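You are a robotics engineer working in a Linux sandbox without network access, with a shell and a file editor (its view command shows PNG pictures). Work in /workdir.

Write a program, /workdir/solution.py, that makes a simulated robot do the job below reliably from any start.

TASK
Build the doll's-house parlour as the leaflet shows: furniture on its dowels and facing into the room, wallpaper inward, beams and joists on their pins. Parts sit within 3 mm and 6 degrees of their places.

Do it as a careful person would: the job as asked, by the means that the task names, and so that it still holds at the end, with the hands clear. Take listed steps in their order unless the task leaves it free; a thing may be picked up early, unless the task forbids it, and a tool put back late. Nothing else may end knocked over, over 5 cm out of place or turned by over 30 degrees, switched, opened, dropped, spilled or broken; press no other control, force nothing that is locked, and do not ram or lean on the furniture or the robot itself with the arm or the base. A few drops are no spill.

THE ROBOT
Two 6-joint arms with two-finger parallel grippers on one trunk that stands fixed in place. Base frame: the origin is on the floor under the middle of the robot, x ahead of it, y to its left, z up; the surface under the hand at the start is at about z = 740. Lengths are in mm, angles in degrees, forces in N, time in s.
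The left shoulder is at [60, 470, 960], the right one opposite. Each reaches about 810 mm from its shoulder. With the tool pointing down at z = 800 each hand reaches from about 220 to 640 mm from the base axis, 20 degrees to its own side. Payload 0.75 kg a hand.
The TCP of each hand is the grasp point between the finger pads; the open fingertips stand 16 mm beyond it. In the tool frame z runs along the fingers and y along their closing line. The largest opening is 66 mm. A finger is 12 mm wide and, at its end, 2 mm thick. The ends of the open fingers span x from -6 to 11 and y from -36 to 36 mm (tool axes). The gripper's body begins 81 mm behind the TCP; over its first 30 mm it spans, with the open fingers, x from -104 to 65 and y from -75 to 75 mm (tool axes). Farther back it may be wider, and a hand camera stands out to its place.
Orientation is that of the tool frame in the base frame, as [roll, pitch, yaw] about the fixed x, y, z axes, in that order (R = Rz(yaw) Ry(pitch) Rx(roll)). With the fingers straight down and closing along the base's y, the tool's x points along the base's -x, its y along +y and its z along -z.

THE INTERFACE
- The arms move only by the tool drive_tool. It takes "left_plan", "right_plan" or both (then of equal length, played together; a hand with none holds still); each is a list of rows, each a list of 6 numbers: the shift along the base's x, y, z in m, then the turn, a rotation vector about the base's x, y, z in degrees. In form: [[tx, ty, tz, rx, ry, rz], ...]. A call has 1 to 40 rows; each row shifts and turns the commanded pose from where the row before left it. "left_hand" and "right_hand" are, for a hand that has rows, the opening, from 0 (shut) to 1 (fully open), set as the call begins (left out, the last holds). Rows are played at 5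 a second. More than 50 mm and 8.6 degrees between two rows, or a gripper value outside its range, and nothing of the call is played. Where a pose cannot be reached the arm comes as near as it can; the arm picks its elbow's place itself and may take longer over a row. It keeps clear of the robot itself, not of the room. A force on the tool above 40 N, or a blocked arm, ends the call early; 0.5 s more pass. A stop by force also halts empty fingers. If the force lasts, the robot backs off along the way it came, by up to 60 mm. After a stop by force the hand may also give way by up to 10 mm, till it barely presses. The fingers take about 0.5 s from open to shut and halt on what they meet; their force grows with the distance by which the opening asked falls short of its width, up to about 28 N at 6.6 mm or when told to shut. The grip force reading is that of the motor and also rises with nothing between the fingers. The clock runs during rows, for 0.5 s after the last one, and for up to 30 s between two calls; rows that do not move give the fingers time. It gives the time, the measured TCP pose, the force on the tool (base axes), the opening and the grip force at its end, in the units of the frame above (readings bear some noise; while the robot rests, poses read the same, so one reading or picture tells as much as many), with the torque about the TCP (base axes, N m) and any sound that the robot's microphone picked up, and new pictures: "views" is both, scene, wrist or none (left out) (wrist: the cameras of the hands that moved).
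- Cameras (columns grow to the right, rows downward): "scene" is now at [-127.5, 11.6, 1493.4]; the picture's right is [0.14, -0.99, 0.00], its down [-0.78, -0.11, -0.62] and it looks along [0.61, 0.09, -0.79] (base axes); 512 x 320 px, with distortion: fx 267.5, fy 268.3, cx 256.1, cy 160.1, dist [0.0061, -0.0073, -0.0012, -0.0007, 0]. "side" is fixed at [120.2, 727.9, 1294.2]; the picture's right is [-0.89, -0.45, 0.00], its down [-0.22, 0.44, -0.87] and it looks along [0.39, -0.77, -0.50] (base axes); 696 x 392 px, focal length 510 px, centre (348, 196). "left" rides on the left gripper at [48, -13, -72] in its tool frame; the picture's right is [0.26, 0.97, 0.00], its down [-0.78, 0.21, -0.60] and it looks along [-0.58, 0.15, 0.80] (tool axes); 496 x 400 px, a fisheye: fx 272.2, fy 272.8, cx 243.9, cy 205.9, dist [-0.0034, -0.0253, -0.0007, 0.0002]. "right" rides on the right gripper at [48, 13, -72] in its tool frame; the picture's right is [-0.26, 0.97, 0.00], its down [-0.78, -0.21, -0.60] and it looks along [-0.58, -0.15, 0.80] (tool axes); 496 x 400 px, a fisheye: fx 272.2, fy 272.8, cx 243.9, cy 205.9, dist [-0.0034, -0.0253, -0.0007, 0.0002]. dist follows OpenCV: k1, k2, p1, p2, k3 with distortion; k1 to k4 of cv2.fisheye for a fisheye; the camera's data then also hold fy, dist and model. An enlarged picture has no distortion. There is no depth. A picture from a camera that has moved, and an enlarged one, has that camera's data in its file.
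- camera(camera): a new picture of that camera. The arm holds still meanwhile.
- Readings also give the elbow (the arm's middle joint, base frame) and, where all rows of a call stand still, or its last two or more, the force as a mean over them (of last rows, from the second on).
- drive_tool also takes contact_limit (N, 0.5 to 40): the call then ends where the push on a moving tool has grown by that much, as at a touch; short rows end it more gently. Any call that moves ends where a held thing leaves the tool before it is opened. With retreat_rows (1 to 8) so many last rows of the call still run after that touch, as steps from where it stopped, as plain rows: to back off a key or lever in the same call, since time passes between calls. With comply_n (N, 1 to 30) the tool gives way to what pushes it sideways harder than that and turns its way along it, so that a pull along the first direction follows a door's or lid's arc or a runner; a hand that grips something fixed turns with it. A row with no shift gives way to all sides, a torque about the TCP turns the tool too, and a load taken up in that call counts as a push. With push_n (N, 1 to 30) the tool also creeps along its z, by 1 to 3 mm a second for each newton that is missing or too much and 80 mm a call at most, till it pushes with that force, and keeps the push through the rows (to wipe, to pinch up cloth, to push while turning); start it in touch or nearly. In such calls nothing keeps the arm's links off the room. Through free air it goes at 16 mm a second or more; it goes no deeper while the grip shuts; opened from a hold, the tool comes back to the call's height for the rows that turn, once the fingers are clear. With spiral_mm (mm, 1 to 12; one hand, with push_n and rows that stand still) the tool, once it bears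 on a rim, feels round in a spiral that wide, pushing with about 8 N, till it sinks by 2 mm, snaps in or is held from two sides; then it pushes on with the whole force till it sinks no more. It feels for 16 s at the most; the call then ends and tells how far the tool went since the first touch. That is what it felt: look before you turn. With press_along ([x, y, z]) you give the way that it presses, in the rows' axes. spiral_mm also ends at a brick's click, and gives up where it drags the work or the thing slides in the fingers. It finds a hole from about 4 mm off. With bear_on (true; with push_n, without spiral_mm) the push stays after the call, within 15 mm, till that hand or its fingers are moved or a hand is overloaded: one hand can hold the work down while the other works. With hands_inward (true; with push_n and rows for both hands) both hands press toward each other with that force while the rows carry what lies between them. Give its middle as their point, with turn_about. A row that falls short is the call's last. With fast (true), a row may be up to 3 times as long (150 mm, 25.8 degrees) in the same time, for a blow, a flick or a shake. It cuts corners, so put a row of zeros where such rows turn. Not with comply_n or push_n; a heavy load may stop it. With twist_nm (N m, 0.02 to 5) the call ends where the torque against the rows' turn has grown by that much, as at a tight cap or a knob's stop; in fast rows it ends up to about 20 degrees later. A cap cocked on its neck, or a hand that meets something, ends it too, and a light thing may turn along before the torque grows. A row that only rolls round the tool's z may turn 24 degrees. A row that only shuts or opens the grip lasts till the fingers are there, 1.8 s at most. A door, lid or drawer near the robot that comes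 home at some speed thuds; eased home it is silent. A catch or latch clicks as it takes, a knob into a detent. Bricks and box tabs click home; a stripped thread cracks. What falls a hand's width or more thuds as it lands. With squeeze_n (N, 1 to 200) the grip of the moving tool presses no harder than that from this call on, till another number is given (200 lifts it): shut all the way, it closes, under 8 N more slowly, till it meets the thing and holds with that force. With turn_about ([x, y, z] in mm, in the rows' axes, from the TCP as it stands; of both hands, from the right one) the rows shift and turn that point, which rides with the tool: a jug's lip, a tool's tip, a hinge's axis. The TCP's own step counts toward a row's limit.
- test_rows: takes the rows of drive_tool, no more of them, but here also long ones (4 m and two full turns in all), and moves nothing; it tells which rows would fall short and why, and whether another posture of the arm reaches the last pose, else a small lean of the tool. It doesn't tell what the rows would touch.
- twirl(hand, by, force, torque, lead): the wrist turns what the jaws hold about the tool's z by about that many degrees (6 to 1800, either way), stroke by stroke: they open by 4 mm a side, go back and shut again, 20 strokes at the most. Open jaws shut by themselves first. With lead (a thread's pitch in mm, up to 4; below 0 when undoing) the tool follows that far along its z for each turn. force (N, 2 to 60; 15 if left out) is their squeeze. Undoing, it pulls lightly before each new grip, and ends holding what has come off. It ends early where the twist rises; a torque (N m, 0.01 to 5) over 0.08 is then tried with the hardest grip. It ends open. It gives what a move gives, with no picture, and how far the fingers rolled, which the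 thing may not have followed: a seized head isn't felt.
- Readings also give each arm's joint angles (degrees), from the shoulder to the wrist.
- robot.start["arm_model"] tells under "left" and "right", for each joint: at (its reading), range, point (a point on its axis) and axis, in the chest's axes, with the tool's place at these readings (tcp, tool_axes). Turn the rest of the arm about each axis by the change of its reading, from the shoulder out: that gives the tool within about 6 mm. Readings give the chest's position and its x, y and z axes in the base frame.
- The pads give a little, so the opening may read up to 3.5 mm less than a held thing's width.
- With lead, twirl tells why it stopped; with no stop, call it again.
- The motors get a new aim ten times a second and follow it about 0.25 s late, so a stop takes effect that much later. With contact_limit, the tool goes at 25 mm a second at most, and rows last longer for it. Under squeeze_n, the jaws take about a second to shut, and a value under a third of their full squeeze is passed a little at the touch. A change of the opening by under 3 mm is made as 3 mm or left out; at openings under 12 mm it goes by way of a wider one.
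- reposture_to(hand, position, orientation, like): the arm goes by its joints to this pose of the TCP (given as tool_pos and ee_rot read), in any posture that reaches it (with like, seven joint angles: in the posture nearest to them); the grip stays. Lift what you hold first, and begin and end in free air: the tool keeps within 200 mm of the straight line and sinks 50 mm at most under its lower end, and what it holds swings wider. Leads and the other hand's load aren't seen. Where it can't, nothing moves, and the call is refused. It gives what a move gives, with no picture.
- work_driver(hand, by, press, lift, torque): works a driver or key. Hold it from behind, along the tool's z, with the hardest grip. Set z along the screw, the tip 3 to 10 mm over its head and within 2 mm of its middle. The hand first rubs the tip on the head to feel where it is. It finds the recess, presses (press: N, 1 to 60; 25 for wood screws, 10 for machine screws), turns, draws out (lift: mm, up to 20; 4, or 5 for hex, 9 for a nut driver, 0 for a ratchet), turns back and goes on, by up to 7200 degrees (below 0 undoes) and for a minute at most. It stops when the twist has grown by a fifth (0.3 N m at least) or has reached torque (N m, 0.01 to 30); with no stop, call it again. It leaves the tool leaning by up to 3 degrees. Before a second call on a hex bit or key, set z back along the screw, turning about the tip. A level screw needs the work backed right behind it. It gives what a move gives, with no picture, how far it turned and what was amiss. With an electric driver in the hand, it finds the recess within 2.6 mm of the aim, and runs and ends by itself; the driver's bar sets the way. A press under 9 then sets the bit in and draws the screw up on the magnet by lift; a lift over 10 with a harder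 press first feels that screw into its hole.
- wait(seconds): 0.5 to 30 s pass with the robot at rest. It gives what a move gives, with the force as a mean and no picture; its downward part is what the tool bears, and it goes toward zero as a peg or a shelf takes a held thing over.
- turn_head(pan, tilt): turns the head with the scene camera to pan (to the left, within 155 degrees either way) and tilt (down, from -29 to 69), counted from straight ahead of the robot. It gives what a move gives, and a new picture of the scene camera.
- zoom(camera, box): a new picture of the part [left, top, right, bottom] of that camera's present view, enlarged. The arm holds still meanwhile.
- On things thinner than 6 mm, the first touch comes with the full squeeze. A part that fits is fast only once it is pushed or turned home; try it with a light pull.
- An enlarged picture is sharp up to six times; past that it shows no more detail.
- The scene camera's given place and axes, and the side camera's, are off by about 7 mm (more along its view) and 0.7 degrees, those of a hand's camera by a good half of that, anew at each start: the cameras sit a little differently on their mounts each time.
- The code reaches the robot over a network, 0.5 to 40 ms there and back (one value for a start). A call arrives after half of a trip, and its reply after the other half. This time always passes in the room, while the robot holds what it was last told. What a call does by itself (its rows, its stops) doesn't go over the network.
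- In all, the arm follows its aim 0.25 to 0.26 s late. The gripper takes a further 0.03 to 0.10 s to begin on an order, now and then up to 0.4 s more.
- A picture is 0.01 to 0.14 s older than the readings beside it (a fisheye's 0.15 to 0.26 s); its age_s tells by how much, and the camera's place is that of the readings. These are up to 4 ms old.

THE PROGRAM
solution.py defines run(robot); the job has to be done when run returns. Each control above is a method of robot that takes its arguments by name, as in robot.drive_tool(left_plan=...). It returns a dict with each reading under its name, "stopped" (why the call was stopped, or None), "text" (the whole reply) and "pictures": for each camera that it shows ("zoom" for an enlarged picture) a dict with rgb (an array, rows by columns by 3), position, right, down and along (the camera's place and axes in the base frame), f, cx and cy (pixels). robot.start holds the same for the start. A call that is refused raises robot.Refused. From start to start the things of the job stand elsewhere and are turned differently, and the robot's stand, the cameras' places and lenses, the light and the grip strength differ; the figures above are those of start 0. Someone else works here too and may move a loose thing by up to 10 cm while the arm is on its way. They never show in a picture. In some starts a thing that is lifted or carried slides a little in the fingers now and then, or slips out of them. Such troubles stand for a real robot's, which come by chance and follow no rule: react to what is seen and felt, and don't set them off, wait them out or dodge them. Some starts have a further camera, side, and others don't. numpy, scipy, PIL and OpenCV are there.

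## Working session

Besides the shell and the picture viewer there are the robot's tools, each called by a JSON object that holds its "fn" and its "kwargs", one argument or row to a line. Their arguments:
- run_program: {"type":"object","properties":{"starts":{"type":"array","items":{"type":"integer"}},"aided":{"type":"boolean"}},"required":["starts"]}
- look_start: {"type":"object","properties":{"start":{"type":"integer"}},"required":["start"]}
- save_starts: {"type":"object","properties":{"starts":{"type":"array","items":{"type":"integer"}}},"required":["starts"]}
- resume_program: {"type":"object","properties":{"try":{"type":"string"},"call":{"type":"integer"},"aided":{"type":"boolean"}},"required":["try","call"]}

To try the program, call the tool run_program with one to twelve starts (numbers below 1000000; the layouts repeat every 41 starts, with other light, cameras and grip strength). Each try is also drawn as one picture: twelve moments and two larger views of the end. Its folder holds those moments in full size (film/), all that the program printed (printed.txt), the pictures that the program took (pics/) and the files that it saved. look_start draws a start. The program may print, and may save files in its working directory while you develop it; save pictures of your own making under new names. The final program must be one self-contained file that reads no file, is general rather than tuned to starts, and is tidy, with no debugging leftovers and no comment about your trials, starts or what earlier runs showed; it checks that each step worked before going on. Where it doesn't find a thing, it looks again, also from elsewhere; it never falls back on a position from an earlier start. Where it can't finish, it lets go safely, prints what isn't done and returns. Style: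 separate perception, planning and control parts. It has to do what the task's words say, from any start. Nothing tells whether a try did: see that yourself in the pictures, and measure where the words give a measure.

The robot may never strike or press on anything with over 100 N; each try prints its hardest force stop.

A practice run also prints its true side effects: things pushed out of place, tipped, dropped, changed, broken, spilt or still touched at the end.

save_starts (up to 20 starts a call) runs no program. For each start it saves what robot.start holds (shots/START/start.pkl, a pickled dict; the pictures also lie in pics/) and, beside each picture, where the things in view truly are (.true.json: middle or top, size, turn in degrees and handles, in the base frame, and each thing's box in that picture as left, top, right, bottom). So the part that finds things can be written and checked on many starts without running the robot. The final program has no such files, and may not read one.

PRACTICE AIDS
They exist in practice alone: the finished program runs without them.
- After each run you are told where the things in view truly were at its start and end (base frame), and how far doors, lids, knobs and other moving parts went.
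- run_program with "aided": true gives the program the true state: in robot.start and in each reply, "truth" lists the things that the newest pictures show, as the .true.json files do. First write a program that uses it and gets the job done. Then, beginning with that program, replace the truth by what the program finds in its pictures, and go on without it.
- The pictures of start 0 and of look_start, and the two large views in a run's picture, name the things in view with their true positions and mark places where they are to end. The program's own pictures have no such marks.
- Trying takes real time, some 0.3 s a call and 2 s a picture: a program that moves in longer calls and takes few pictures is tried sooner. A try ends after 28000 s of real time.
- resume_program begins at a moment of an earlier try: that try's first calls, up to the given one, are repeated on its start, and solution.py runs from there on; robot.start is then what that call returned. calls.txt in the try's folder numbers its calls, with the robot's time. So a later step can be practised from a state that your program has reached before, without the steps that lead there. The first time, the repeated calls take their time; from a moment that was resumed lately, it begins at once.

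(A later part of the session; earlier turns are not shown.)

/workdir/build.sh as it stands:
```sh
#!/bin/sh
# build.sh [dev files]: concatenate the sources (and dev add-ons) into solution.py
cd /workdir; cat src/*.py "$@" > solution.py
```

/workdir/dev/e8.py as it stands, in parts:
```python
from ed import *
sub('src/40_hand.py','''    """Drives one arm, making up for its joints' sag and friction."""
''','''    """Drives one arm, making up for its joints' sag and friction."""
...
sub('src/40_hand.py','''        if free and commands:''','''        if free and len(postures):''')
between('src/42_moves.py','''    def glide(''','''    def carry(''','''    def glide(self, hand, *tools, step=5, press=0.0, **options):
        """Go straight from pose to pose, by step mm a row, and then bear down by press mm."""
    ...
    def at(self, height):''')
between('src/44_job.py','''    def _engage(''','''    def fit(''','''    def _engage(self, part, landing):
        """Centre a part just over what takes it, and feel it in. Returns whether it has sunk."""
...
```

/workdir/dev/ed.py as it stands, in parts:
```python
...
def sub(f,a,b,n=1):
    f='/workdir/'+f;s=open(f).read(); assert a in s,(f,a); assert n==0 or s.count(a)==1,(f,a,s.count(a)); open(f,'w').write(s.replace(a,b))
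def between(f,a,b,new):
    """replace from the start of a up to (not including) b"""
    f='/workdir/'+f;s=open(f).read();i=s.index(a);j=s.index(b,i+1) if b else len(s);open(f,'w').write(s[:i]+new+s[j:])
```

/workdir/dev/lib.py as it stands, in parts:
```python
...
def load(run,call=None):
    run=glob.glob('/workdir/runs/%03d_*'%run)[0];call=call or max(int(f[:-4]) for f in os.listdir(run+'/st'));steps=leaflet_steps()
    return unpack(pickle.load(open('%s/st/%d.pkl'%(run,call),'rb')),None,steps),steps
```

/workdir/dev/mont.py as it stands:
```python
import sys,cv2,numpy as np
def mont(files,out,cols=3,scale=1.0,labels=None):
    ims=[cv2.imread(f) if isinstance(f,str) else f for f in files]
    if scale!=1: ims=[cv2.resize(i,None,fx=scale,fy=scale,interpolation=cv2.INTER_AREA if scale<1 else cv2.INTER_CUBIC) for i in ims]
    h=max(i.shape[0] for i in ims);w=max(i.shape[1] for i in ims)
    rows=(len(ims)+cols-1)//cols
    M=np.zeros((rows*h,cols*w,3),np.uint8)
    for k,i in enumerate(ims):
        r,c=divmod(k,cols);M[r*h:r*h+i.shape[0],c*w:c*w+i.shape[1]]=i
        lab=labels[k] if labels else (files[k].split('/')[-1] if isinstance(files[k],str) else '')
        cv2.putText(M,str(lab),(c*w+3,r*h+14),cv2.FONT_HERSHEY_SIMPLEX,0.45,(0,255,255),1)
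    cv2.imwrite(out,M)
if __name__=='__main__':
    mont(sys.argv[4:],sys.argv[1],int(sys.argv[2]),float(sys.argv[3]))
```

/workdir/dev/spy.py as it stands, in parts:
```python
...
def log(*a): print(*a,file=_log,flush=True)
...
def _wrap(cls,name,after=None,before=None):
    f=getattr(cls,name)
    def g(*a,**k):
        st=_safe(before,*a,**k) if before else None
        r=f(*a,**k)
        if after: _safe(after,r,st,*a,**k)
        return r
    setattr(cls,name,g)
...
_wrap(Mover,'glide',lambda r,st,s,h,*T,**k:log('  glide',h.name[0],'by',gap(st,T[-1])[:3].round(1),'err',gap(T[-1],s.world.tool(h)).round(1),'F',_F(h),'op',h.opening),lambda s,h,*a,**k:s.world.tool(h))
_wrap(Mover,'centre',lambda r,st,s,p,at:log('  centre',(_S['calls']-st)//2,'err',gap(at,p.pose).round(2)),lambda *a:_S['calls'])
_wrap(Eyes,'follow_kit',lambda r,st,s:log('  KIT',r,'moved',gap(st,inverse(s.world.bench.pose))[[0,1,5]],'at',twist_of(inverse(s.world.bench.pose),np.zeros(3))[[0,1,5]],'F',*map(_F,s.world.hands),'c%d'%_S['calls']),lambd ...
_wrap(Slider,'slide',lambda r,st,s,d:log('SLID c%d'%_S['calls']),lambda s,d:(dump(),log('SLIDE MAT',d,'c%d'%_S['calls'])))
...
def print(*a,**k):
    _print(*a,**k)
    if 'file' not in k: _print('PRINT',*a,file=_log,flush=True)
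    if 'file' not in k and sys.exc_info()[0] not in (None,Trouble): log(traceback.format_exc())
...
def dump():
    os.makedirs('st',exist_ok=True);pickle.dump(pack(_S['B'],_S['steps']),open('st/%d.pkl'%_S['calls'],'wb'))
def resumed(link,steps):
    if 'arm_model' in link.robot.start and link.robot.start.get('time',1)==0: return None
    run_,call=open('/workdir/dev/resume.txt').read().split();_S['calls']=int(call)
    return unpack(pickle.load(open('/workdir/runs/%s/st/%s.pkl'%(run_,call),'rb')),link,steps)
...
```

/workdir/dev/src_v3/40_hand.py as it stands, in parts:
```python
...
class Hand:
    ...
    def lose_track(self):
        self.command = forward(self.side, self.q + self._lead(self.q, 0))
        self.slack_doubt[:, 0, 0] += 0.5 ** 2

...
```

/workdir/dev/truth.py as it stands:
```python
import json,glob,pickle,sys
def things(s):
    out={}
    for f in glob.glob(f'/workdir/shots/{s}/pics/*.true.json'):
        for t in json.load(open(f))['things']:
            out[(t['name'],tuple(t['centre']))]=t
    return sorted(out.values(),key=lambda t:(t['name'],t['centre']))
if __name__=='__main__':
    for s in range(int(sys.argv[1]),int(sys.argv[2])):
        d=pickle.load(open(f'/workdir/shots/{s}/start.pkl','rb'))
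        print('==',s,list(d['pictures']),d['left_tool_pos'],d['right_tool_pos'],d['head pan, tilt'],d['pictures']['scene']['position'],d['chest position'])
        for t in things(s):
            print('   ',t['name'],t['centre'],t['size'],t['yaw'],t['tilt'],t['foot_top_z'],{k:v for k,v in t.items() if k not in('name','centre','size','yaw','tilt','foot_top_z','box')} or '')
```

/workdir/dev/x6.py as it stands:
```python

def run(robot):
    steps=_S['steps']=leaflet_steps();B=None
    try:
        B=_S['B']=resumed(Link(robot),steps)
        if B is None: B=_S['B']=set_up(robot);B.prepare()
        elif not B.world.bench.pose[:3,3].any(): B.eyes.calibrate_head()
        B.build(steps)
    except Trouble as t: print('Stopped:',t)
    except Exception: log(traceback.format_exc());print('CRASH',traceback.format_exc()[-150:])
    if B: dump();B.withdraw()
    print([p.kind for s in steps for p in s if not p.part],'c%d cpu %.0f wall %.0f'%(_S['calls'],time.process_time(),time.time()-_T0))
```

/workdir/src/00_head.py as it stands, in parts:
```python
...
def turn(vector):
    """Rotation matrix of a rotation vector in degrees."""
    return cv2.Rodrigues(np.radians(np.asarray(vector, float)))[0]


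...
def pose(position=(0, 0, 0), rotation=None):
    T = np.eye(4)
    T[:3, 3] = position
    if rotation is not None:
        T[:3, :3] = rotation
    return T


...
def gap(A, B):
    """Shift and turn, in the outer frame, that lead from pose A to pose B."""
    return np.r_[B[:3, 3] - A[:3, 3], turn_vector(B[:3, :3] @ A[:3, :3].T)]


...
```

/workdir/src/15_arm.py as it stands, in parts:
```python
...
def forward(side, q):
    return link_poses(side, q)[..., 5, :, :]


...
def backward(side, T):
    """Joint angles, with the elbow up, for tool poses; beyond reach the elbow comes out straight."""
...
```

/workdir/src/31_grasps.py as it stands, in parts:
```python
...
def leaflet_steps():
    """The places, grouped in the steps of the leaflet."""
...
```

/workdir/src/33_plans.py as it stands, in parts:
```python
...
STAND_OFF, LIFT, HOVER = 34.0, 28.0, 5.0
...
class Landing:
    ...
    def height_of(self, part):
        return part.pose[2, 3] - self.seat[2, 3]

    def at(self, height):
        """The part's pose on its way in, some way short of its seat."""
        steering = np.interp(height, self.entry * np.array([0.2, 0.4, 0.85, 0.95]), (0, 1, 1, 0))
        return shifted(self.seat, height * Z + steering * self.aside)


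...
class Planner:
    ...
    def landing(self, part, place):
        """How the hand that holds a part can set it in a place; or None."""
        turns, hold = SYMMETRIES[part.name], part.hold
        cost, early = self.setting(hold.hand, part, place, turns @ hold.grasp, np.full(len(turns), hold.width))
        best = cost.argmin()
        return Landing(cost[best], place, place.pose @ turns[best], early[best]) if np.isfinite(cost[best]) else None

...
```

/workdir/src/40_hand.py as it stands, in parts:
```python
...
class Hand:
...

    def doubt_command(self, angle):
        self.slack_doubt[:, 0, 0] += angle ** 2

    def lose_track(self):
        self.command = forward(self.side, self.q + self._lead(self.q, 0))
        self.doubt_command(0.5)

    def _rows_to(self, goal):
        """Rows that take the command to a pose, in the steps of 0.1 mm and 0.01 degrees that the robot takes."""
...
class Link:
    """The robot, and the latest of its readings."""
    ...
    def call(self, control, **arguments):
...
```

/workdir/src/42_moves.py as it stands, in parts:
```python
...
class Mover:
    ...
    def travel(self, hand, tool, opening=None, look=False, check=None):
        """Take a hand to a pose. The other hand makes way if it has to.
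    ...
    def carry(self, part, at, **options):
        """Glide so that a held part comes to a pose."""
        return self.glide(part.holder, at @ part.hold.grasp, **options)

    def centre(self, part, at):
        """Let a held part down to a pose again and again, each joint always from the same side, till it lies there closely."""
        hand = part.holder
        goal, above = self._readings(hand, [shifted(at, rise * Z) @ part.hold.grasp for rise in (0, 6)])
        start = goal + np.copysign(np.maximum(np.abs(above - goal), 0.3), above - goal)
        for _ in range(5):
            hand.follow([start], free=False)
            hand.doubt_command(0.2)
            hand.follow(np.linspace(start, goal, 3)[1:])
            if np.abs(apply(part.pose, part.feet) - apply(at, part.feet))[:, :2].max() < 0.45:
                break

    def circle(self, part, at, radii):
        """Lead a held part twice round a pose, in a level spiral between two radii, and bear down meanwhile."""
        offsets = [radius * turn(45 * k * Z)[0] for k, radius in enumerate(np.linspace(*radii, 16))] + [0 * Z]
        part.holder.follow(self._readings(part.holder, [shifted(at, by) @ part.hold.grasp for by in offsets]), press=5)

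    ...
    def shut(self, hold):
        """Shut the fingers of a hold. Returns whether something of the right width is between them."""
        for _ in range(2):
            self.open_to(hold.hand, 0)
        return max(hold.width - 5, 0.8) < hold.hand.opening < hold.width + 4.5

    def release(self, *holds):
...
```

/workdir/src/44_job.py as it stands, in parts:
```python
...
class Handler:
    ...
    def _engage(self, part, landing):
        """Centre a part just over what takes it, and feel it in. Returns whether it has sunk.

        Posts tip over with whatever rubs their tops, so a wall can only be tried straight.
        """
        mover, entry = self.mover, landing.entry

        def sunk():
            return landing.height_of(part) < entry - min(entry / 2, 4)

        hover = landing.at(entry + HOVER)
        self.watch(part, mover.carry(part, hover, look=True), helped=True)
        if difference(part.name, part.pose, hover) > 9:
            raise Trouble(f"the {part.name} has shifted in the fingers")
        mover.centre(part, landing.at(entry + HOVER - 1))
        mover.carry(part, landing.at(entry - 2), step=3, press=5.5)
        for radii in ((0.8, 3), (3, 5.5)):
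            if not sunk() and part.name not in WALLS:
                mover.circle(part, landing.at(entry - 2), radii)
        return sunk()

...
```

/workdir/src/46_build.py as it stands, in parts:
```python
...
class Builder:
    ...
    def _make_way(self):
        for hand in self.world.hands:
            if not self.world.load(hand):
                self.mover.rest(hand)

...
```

{"fn": "resume_program", "kwargs": {
  "try": "031_start49",
  "call": 551
}}

```text
start 49: the program ran to its end; ended at 1153 s after 62 calls; force stops 0; side effects: none; picture: runs/035_start49/film.png
truly, at the start (base frame, mm): model fireplace middle [309.0, -52.0, 776.0], turned -136.0 degrees; model dresser middle [304.0, -440.0, 763.0], turned -88.0 degrees; model longcase clock middle [368.0, -332.0, 792.0], turned -90.0 degrees; round model table middle [283.0, -196.0, 766.0], turned 46.0 degrees; model armchair middle [369.0, -410.0, 762.0], turned 131.0 degrees; slotted corner post middle [315.0, 370.0, 819.0], turned -90.0 degrees; slotted corner post middle [315.0, 318.0, 819.0], turned -90.0 degrees; slotted corner post middle [315.0, 266.0, 819.0], turned -90.0 degrees; slotted corner post middle [315.0, 214.0, 819.0], turned -90.0 degrees; long wall panel middle [556.0, 292.0, 804.0], turned -90.0 degrees; window wall panel middle [487.0, 292.0, 804.0], turned -90.0 degrees; door wall panel middle [413.0, 292.0, 804.0], turned -90.0 degrees; long ceiling beam middle [562.0, -255.0, 767.0], turned -90.0 degrees; pale ceiling joist middle [466.0, -256.0, 762.0], turned -90.0 degrees; long ceiling beam middle [514.0, -255.0, 767.0], turned -90.0 degrees; pale ceiling joist middle [424.0, -255.0, 762.0], turned -90.0 degrees
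truly, at the end (base frame, mm): model fireplace middle [512.0, 21.0, 794.0], turned -89.0 degrees; model dresser middle [512.0, 82.0, 807.0], turned -90.0 degrees; model longcase clock middle [513.0, -43.0, 810.0], turned -90.0 degrees; round model table middle [442.0, 52.0, 784.0], turned 158.0 degrees; model armchair middle [446.0, -21.0, 790.0], turned -125.0 degrees; slotted corner post middle [394.0, 120.0, 823.0], turned -90.0 degrees; slotted corner post middle [396.0, -80.0, 823.0], turned 91.0 degrees; slotted corner post middle [526.0, -79.0, 823.0], turned 92.0 degrees; slotted corner post middle [524.0, 121.0, 823.0], turned 91.0 degrees; long wall panel middle [524.0, 20.0, 822.0], turned -90.0 degrees; window wall panel middle [460.0, 120.0, 822.0], turned 0.0 degrees; door wall panel middle [412.0, 292.0, 804.0], turned -90.0 degrees; long ceiling beam middle [562.0, -255.0, 767.0], turned -90.0 degrees; pale ceiling joist middle [466.0, -256.0, 762.0], turned -90.0 degrees; long ceiling beam middle [514.0, -255.0, 767.0], turned -90.0 degrees; pale ceiling joist middle [424.0, -255.0, 762.0], turned -90.0 degrees
```

```bash
cd /workdir && cat runs/035_start49/log.txt
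```

```text
  travel r err [-3.17 -1.21 -0.55 -0.2   0.37  0.17] q [ 47.  19.  79. -12.  51.  24.] t 1060 c554
jump
  [1.01 1.11 0.11 0.62 0.92 1.4 ] [-0.41  0.8  -1.   -0.49 -0.29 -0.4 ]
  [1.25 1.03 0.16 0.54 0.91 1.3 ] [-0.32  0.66 -0.61 -0.96 -0.71  0.19]
  [1.22 1.19 0.51 0.5  0.49 1.3 ] [-0.43  0.64 -0.31 -0.87 -0.8  -0.01]
  [ 0.89  1.54 -0.26  1.01  0.92  1.04] [-0.53  1.34 -1.91 -0.67 -0.19 -0.61]
  [ 0.95  1.35 -0.63  0.92  1.29  1.09] [-0.32  0.86 -1.23 -0.71 -0.18 -0.31]
  [ 0.94  1.46 -0.51  0.89  1.09  1.16] [-0.68  1.16 -1.16 -0.5  -0.67 -0.69]
ramp
  [0.66 1.46 0.24 1.02 0.46 0.78] [-0.39  0.6  -0.79 -0.47 -0.92 -0.41]
  [0.99 1.13 0.3  0.75 0.51 1.32] [-0.44  0.91 -1.21 -0.5  -0.55 -0.52]
  [0.9  0.97 0.3  0.63 0.72 1.12] [-0.24  0.53 -0.63 -0.81 -0.81 -0.12]
  [1.07 0.86 0.48 0.5  0.7  1.38] [-0.33  0.45 -0.76 -0.58 -0.92 -0.31]
  [ 1.    1.24 -0.32  0.81  1.28  1.08] [-0.22  0.75 -0.92 -0.67 -0.6  -0.3 ]
  [1.15 0.88 0.35 0.59 0.98 1.39] [-0.38  0.68 -0.81 -0.56 -0.73 -0.5 ]
ramp+hold
  [1.3  0.88 0.43 0.32 0.81 1.59] [-0.4   0.68 -0.92 -0.49 -0.59 -0.5 ]
  [1.12 0.71 0.77 0.6  0.5  1.48] [-0.43  0.45 -0.29 -0.6  -1.01 -0.34]
  [1.15 0.93 0.74 0.51 0.49 1.59] [-0.27  0.48 -0.92 -0.68 -0.62 -0.21]
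  [1.36 0.41 0.99 0.44 0.76 1.77] [-0.19  0.53 -0.78 -0.89 -0.71  0.01]
  [0.76 1.27 0.09 1.02 0.8  0.98] [-0.31  0.37 -0.41 -1.07 -1.21 -0.1 ]
  [1.05 1.15 0.31 0.7  0.73 1.32] [-0.39  0.75 -0.91 -0.51 -0.87 -0.39]
holding at the edge
  [-0.41  0.72 -0.92 -0.51 -0.9  -0.4 ]
  [-0.42  0.7  -0.92 -0.48 -0.93 -0.42]
  [-0.43  0.69 -0.94 -0.48 -0.92 -0.42]
  [-0.43  0.69 -0.98 -0.49 -0.91 -0.42]
  [-0.45  0.67 -0.98 -0.5  -0.9  -0.43]
  [-0.44  0.66 -1.   -0.55 -0.9  -0.41]
creep by 0.05
 -0.60 [ 0.15  1.24 -0.41  0.03 -0.32  0.19]
 -0.65 [ 0.15  1.31 -0.38  0.07 -0.28  0.04]
 -0.70 [ 0.17  1.32 -0.4   0.21 -0.03 -0.01]
 -0.75 [ 0.23  1.3  -0.36  0.15 -0.16 -0.03]
 -0.80 [ 0.15  1.26 -0.38  0.2  -0.1  -0.14]
 -0.85 [ 0.17  1.29 -0.35 -0.28 -0.04  0.13]
 -0.90 [ 0.24  1.38 -0.41 -0.29 -0.01  0.2 ]
 -0.95 [ 0.27  1.41 -0.37 -0.23  0.    0.24]
 -1.00 [ 0.3   1.34 -0.37 -0.28  0.01  0.26]
 -1.05 [ 0.37  1.36 -0.45 -0.23  0.13  0.16]
 -1.10 [ 0.4   1.42 -0.53 -0.18  0.27  0.19]
 -1.15 [ 0.43  1.24 -0.46 -0.32 -0.16  0.46]
 -1.20 [ 0.46  1.3  -0.47 -0.27 -0.08  0.49]
 -1.25 [ 0.36  1.34 -0.5  -0.23  0.01  0.56]
wait
  [ 0.33  1.12 -0.37 -0.34 -0.49  0.53]
  [ 0.31  1.07 -0.37 -0.35 -0.49  0.52]
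  [ 0.3   0.98 -0.33 -0.36 -0.47  0.52]
```

```bash
cd /workdir && cat > dev/x7.py <<'EOF'

def run(robot):
    steps=_S['steps']=leaflet_steps();B=_S['B']=resumed(Link(robot),steps);w=B.world;m=B.mover
    B._make_way()
    h=w.hands[1]
    T=pose((0,-100,300),turn(30*Z)@turn(-35*Y)@np.diag([-1.,1,-1]))
    m.travel(h,T)
    qc=backward(h.side,h.command);s=np.array([1,-1,1,1,1,1.]);D=[]
    def go(offs,tag):
        rows=[r for o in offs for r in h._rows_to(forward(h.side,qc+o))]
        h.link.call('drive_tool',right_plan=rows);D.append((tag,backward(h.side,h.command),h.q.copy(),h.command.copy(),h.read_tool.copy()))
    for d,n in((.05,1),(.15,1),(.4,1),(1,1),(.15,6),(.4,6),(1,6)):
        go([-s*8]*3,'x');o=-s*6;go([o]*3,'x')
        for k in range(14):
            go(list(np.linspace(o,o+s*d,n+1)[1:]),(d,n));o=o+s*d
    pickle.dump(D,open('D.pkl','wb'))
EOF
./build.sh dev/spy.py dev/state.py dev/x7.py
```

```text
(no output)
```

{"fn": "resume_program", "kwargs": {
  "try": "031_start49",
  "call": 551
}}

```text
start 49: the program ran to its end; ended at 1196 s after 115 calls; force stops 0; side effects: none; picture: runs/036_start49/film.png
truly, at the start (base frame, mm): model fireplace middle [309.0, -52.0, 776.0], turned -136.0 degrees; model dresser middle [304.0, -440.0, 763.0], turned -88.0 degrees; model longcase clock middle [368.0, -332.0, 792.0], turned -90.0 degrees; round model table middle [283.0, -196.0, 766.0], turned 46.0 degrees; model armchair middle [369.0, -410.0, 762.0], turned 131.0 degrees; slotted corner post middle [315.0, 370.0, 819.0], turned -90.0 degrees; slotted corner post middle [315.0, 318.0, 819.0], turned -90.0 degrees; slotted corner post middle [315.0, 266.0, 819.0], turned -90.0 degrees; slotted corner post middle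 [315.0, 214.0, 819.0], turned -90.0 degrees; long wall panel middle [556.0, 292.0, 804.0], turned -90.0 degrees; window wall panel middle [487.0, 292.0, 804.0], turned -90.0 degrees; door wall panel middle [413.0, 292.0, 804.0], turned -90.0 degrees; long ceiling beam middle [562.0, -255.0, 767.0], turned -90.0 degrees; pale ceiling joist middle [466.0, -256.0, 762.0], turned -90.0 degrees; long ceiling beam middle [514.0, -255.0, 767.0], turned -90.0 degrees; pale ceiling joist middle [424.0, -255.0, 762.0], turned -90.0 degrees
truly, at the end (base frame, mm): model fireplace middle [512.0, 21.0, 794.0], turned -89.0 degrees; model dresser middle [512.0, 82.0, 807.0], turned -90.0 degrees; model longcase clock middle [513.0, -43.0, 810.0], turned -90.0 degrees; round model table middle [442.0, 52.0, 784.0], turned 158.0 degrees; model armchair middle [446.0, -21.0, 790.0], turned -125.0 degrees; slotted corner post middle [394.0, 120.0, 823.0], turned -90.0 degrees; slotted corner post middle [396.0, -80.0, 823.0], turned 91.0 degrees; slotted corner post middle [526.0, -79.0, 823.0], turned 92.0 degrees; slotted corner post middle [524.0, 121.0, 823.0], turned 91.0 degrees; long wall panel middle [524.0, 20.0, 822.0], turned -90.0 degrees; window wall panel middle [460.0, 120.0, 822.0], turned 0.0 degrees; door wall panel middle [412.0, 292.0, 804.0], turned -90.0 degrees; long ceiling beam middle [562.0, -255.0, 767.0], turned -90.0 degrees; pale ceiling joist middle [466.0, -256.0, 762.0], turned -90.0 degrees; long ceiling beam middle [514.0, -255.0, 767.0], turned -90.0 degrees; pale ceiling joist middle [424.0, -255.0, 762.0], turned -90.0 degrees
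```

```bash
cd /workdir/dev && cat > n1.py <<'EOF'
from lib import *
D=pickle.load(open('/workdir/runs/036_start49/D.pkl','rb'))
tags=list(dict.fromkeys(d[0] for d in D if d[0]!='x'))
for t in tags:
    R=np.array([d[2]-d[1] for d in D if d[0]==t]);C=np.array([gap(d[3],d[4]) for d in D if d[0]==t])
    print(t,'joint sd',R.std(0),'diff sd',np.diff(R,axis=0).std(0)/1.41,'cart sd',C.std(0),'diff',np.diff(C,axis=0).std(0)/1.41)
    if t in((.15,1),(1,6),(.05,1)): print(np.c_[R-R.mean(0),C-C.mean(0)])
EOF
python3 n1.py
```

```text
(0.05, 1) joint sd [0.08 0.08 0.17 0.14 0.12 0.12] diff sd [0.04 0.05 0.09 0.09 0.08 0.11] cart sd [0.38 0.76 0.64 0.11 0.11 0.12] diff [0.32 0.4  0.57 0.08 0.1  0.09]
[[ 0.15  0.14 -0.3   0.06  0.07 -0.06 -0.35  1.85  0.43  0.04 -0.03  0.15]
 [ 0.11  0.13 -0.27 -0.    0.03 -0.09 -0.05  1.45  0.43  0.   -0.11  0.16]
 [ 0.04 -0.    0.11 -0.11 -0.01  0.13 -0.35 -0.15 -0.77 -0.02  0.06 -0.  ]
 [ 0.    0.01  0.14 -0.16 -0.1   0.1   0.15 -0.35 -0.87 -0.05 -0.02 -0.  ]
 [-0.02  0.04  0.11 -0.22 -0.15  0.07  0.55 -0.45 -0.77 -0.09 -0.11  0.  ]
 [ 0.1  -0.01  0.08 -0.22 -0.08  0.19 -0.35  0.45 -0.17 -0.07 -0.14 -0.03]
 [ 0.05  0.05  0.    0.07  0.22 -0.15 -0.75  0.05 -1.07 -0.2   0.19  0.11]
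 [-0.   -0.08 -0.07  0.01  0.1   0.19 -0.05 -0.15  1.23  0.13  0.   -0.2 ]
 [-0.03 -0.01 -0.11  0.24  0.07  0.05 -0.05  0.25  0.63  0.23  0.13 -0.1 ]
 [-0.08  0.03 -0.17  0.21  0.19  0.02  0.25 -0.35  0.43  0.14  0.14 -0.2 ]
 [-0.12  0.04 -0.13  0.15  0.06 -0.05  0.75 -0.55  0.33  0.1   0.06 -0.1 ]
 [-0.12 -0.06  0.12  0.11 -0.08 -0.13  0.35 -0.85 -0.07  0.    0.05  0.01]
 [-0.06 -0.15  0.26 -0.03 -0.15 -0.13 -0.05 -0.75  0.03 -0.09 -0.07  0.05]
 [-0.02 -0.13  0.23 -0.1  -0.18 -0.13 -0.05 -0.45  0.23 -0.13 -0.16  0.15]]
(0.15, 1) joint sd [0.09 0.12 0.16 0.17 0.12 0.16] diff sd [0.1  0.06 0.1  0.19 0.11 0.16] cart sd [0.68 0.49 0.39 0.13 0.1  0.08] diff [0.44 0.47 0.42 0.16 0.06 0.07]
[[-0.04  0.1  -0.15  0.08 -0.11 -0.31  0.75  0.31 -0.09  0.01 -0.15  0.21]
 [ 0.04  0.19 -0.27 -0.07  0.06 -0.03  0.55  0.61 -0.29 -0.02 -0.1   0.01]
 [ 0.09  0.25 -0.36 -0.3   0.22  0.17  0.65  0.51 -0.39 -0.17 -0.   -0.04]
 [-0.06  0.02  0.01  0.14 -0.12 -0.01  0.35  0.01 -0.29  0.17  0.06  0.02]
 [-0.16  0.02 -0.01  0.15 -0.16 -0.1   1.05 -0.69  0.01  0.15 -0.02 -0.05]
 [-0.1   0.03 -0.09  0.07 -0.05 -0.26  0.85 -0.39  0.41 -0.01 -0.05  0.13]
 [ 0.16  0.03 -0.02 -0.34  0.09  0.2  -0.45  0.51 -0.09 -0.23 -0.13 -0.05]
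 [-0.   -0.15  0.21  0.04 -0.12  0.04 -0.45 -0.19  0.21  0.07  0.01 -0.  ]
 [-0.11 -0.18  0.21  0.12 -0.14 -0.1   0.15 -0.89  0.61  0.12 -0.02  0.  ]
 [ 0.13 -0.09  0.17 -0.14  0.09  0.17 -1.25  0.21 -0.29 -0.09  0.02 -0.02]
 [-0.03 -0.11  0.07  0.29  0.02  0.02 -0.65  0.11  0.51  0.23  0.16 -0.07]
 [-0.06 -0.06  0.16  0.14  0.13 -0.14 -0.45 -0.79 -0.69 -0.16  0.21 -0.02]
 [ 0.08 -0.01  0.06 -0.1   0.12  0.13 -0.65  0.11 -0.19 -0.12  0.05 -0.09]
 [ 0.08 -0.04  0.03 -0.07 -0.01  0.21 -0.45  0.51  0.61  0.06 -0.03 -0.03]]
(0.4, 1) joint sd [0.13 0.09 0.16 0.22 0.27 0.2 ] diff sd [0.13 0.11 0.11 0.19 0.25 0.19] cart sd [0.72 0.6  1.53 0.2  0.18 0.09] diff [0.72 0.6  0.77 0.2  0.17 0.1 ]
(1, 1) joint sd [0.08 0.24 0.35 0.18 0.23 0.17] diff sd [0.07 0.16 0.24 0.12 0.22 0.13] cart sd [0.51 0.93 1.84 0.13 0.3  0.14] diff [0.52 0.8  0.66 0.16 0.16 0.13]
(0.15, 6) joint sd [0.09 0.09 0.14 0.21 0.16 0.16] diff sd [0.07 0.08 0.13 0.21 0.17 0.12] cart sd [0.54 0.55 0.42 0.19 0.13 0.08] diff [0.49 0.47 0.46 0.22 0.12 0.07]
(0.4, 6) joint sd [0.1  0.07 0.16 0.16 0.14 0.17] diff sd [0.12 0.07 0.12 0.18 0.17 0.2 ] cart sd [0.63 0.95 1.27 0.16 0.14 0.1 ] diff [0.62 0.81 0.8  0.18 0.12 0.1 ]
(1, 6) joint sd [0.12 0.21 0.23 0.16 0.18 0.22] diff sd [0.08 0.09 0.19 0.14 0.17 0.18] cart sd [0.67 0.55 2.35 0.1  0.24 0.09] diff [0.54 0.33 0.57 0.09 0.08 0.09]
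[[ 0.15  0.16  0.1  -0.31  0.08  0.4  -0.64 -0.5  -3.94 -0.09  0.35 -0.09]
 [-0.02  0.08  0.15  0.17  0.04 -0.16 -0.54 -0.9  -3.44 -0.05  0.37  0.08]
 [-0.02  0.19 -0.05 -0.    0.06 -0.08  0.36 -0.7  -2.84 -0.11  0.25  0.05]
 [ 0.1   0.41 -0.49 -0.09  0.38  0.22  0.36  0.6  -2.14 -0.11  0.32 -0.15]
 [ 0.06  0.15 -0.11 -0.11 -0.14  0.16  0.46  0.6  -0.94  0.1  -0.02 -0.05]
 [ 0.1   0.11 -0.07 -0.08 -0.08  0.22 -0.04  0.8  -0.74  0.1   0.04 -0.03]
 [ 0.06  0.11 -0.31  0.    0.25 -0.08 -0.04  0.5   0.56 -0.05 -0.02  0.09]
 [ 0.05 -0.   -0.11 -0.08  0.07  0.22 -0.04  0.3   0.86  0.05 -0.03 -0.11]
 [ 0.06 -0.   -0.11 -0.19  0.16  0.04 -0.04  0.1   1.06 -0.19 -0.12 -0.  ]
 [-0.14 -0.2   0.35  0.29 -0.22 -0.34 -0.24 -0.6   0.46  0.04 -0.04  0.13]
 [-0.2  -0.18  0.15  0.28 -0.12 -0.38  0.46 -0.5   1.76  0.02 -0.1   0.13]
 [-0.22 -0.14  0.09  0.11 -0.21 -0.16  1.26 -0.3   2.26  0.13 -0.26 -0.09]
 [-0.09 -0.25 -0.04  0.01 -0.03 -0.08  0.46  0.2   4.16  0.1  -0.39 -0.04]
 [ 0.12 -0.42  0.45  0.   -0.25  0.03 -1.74  0.4   2.86  0.06 -0.34  0.09]]
```

```bash
cd /workdir && cat > /tmp/e4.py <<'EOF'
import sys; sys.path.insert(0,'/workdir/dev')
from ed import *
between('src/42_moves.py','    def centre(self','    def circle(self','''    def centre(self, part, at, tolerance, **options):
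        """Small moves end a little at random, so repeat them till a held part lies over a pose."""
        for _ in range(4):
            if np.linalg.norm(gap(at, part.pose)[:2]) > tolerance:
                self.carry(part, at, **options)

''')
sub('src/40_hand.py','''    def doubt_command(self, angle):
        self.slack_doubt[:, 0, 0] += angle ** 2

''','')
sub('src/40_hand.py','self.doubt_command(0.5)','self.slack_doubt[:, 0, 0] += 0.5 ** 2')
f='src/44_job.py'
sub(f,'mover.centre(part, landing.at(entry + HOVER - 1))','mover.centre(part, landing.at(entry + HOVER - 1), 0.8)')
sub(f,'''                for _ in range(2):
                    if np.linalg.norm(gap(landing.seat, part.pose)[:2]) > 1.5:
                        mover.carry(part, landing.at(landing.height_of(part)), free=False)
''','''                mover.centre(part, landing.at(landing.height_of(part)), 1.5, free=False)
''')
sub('dev/spy.py',"""_wrap(Mover,'centre',lambda r,st,s,p,at:log('  centre',(_S['calls']-st)//2,'err',gap(at,p.pose).round(2)),lambda *a:_S['calls'])
""","")
EOF
python3 /tmp/e4.py; rm dev/origin.txt; ./build.sh dev/spy.py dev/state.py dev/rec.py dev/x6.py
```

```text
(no output)
```

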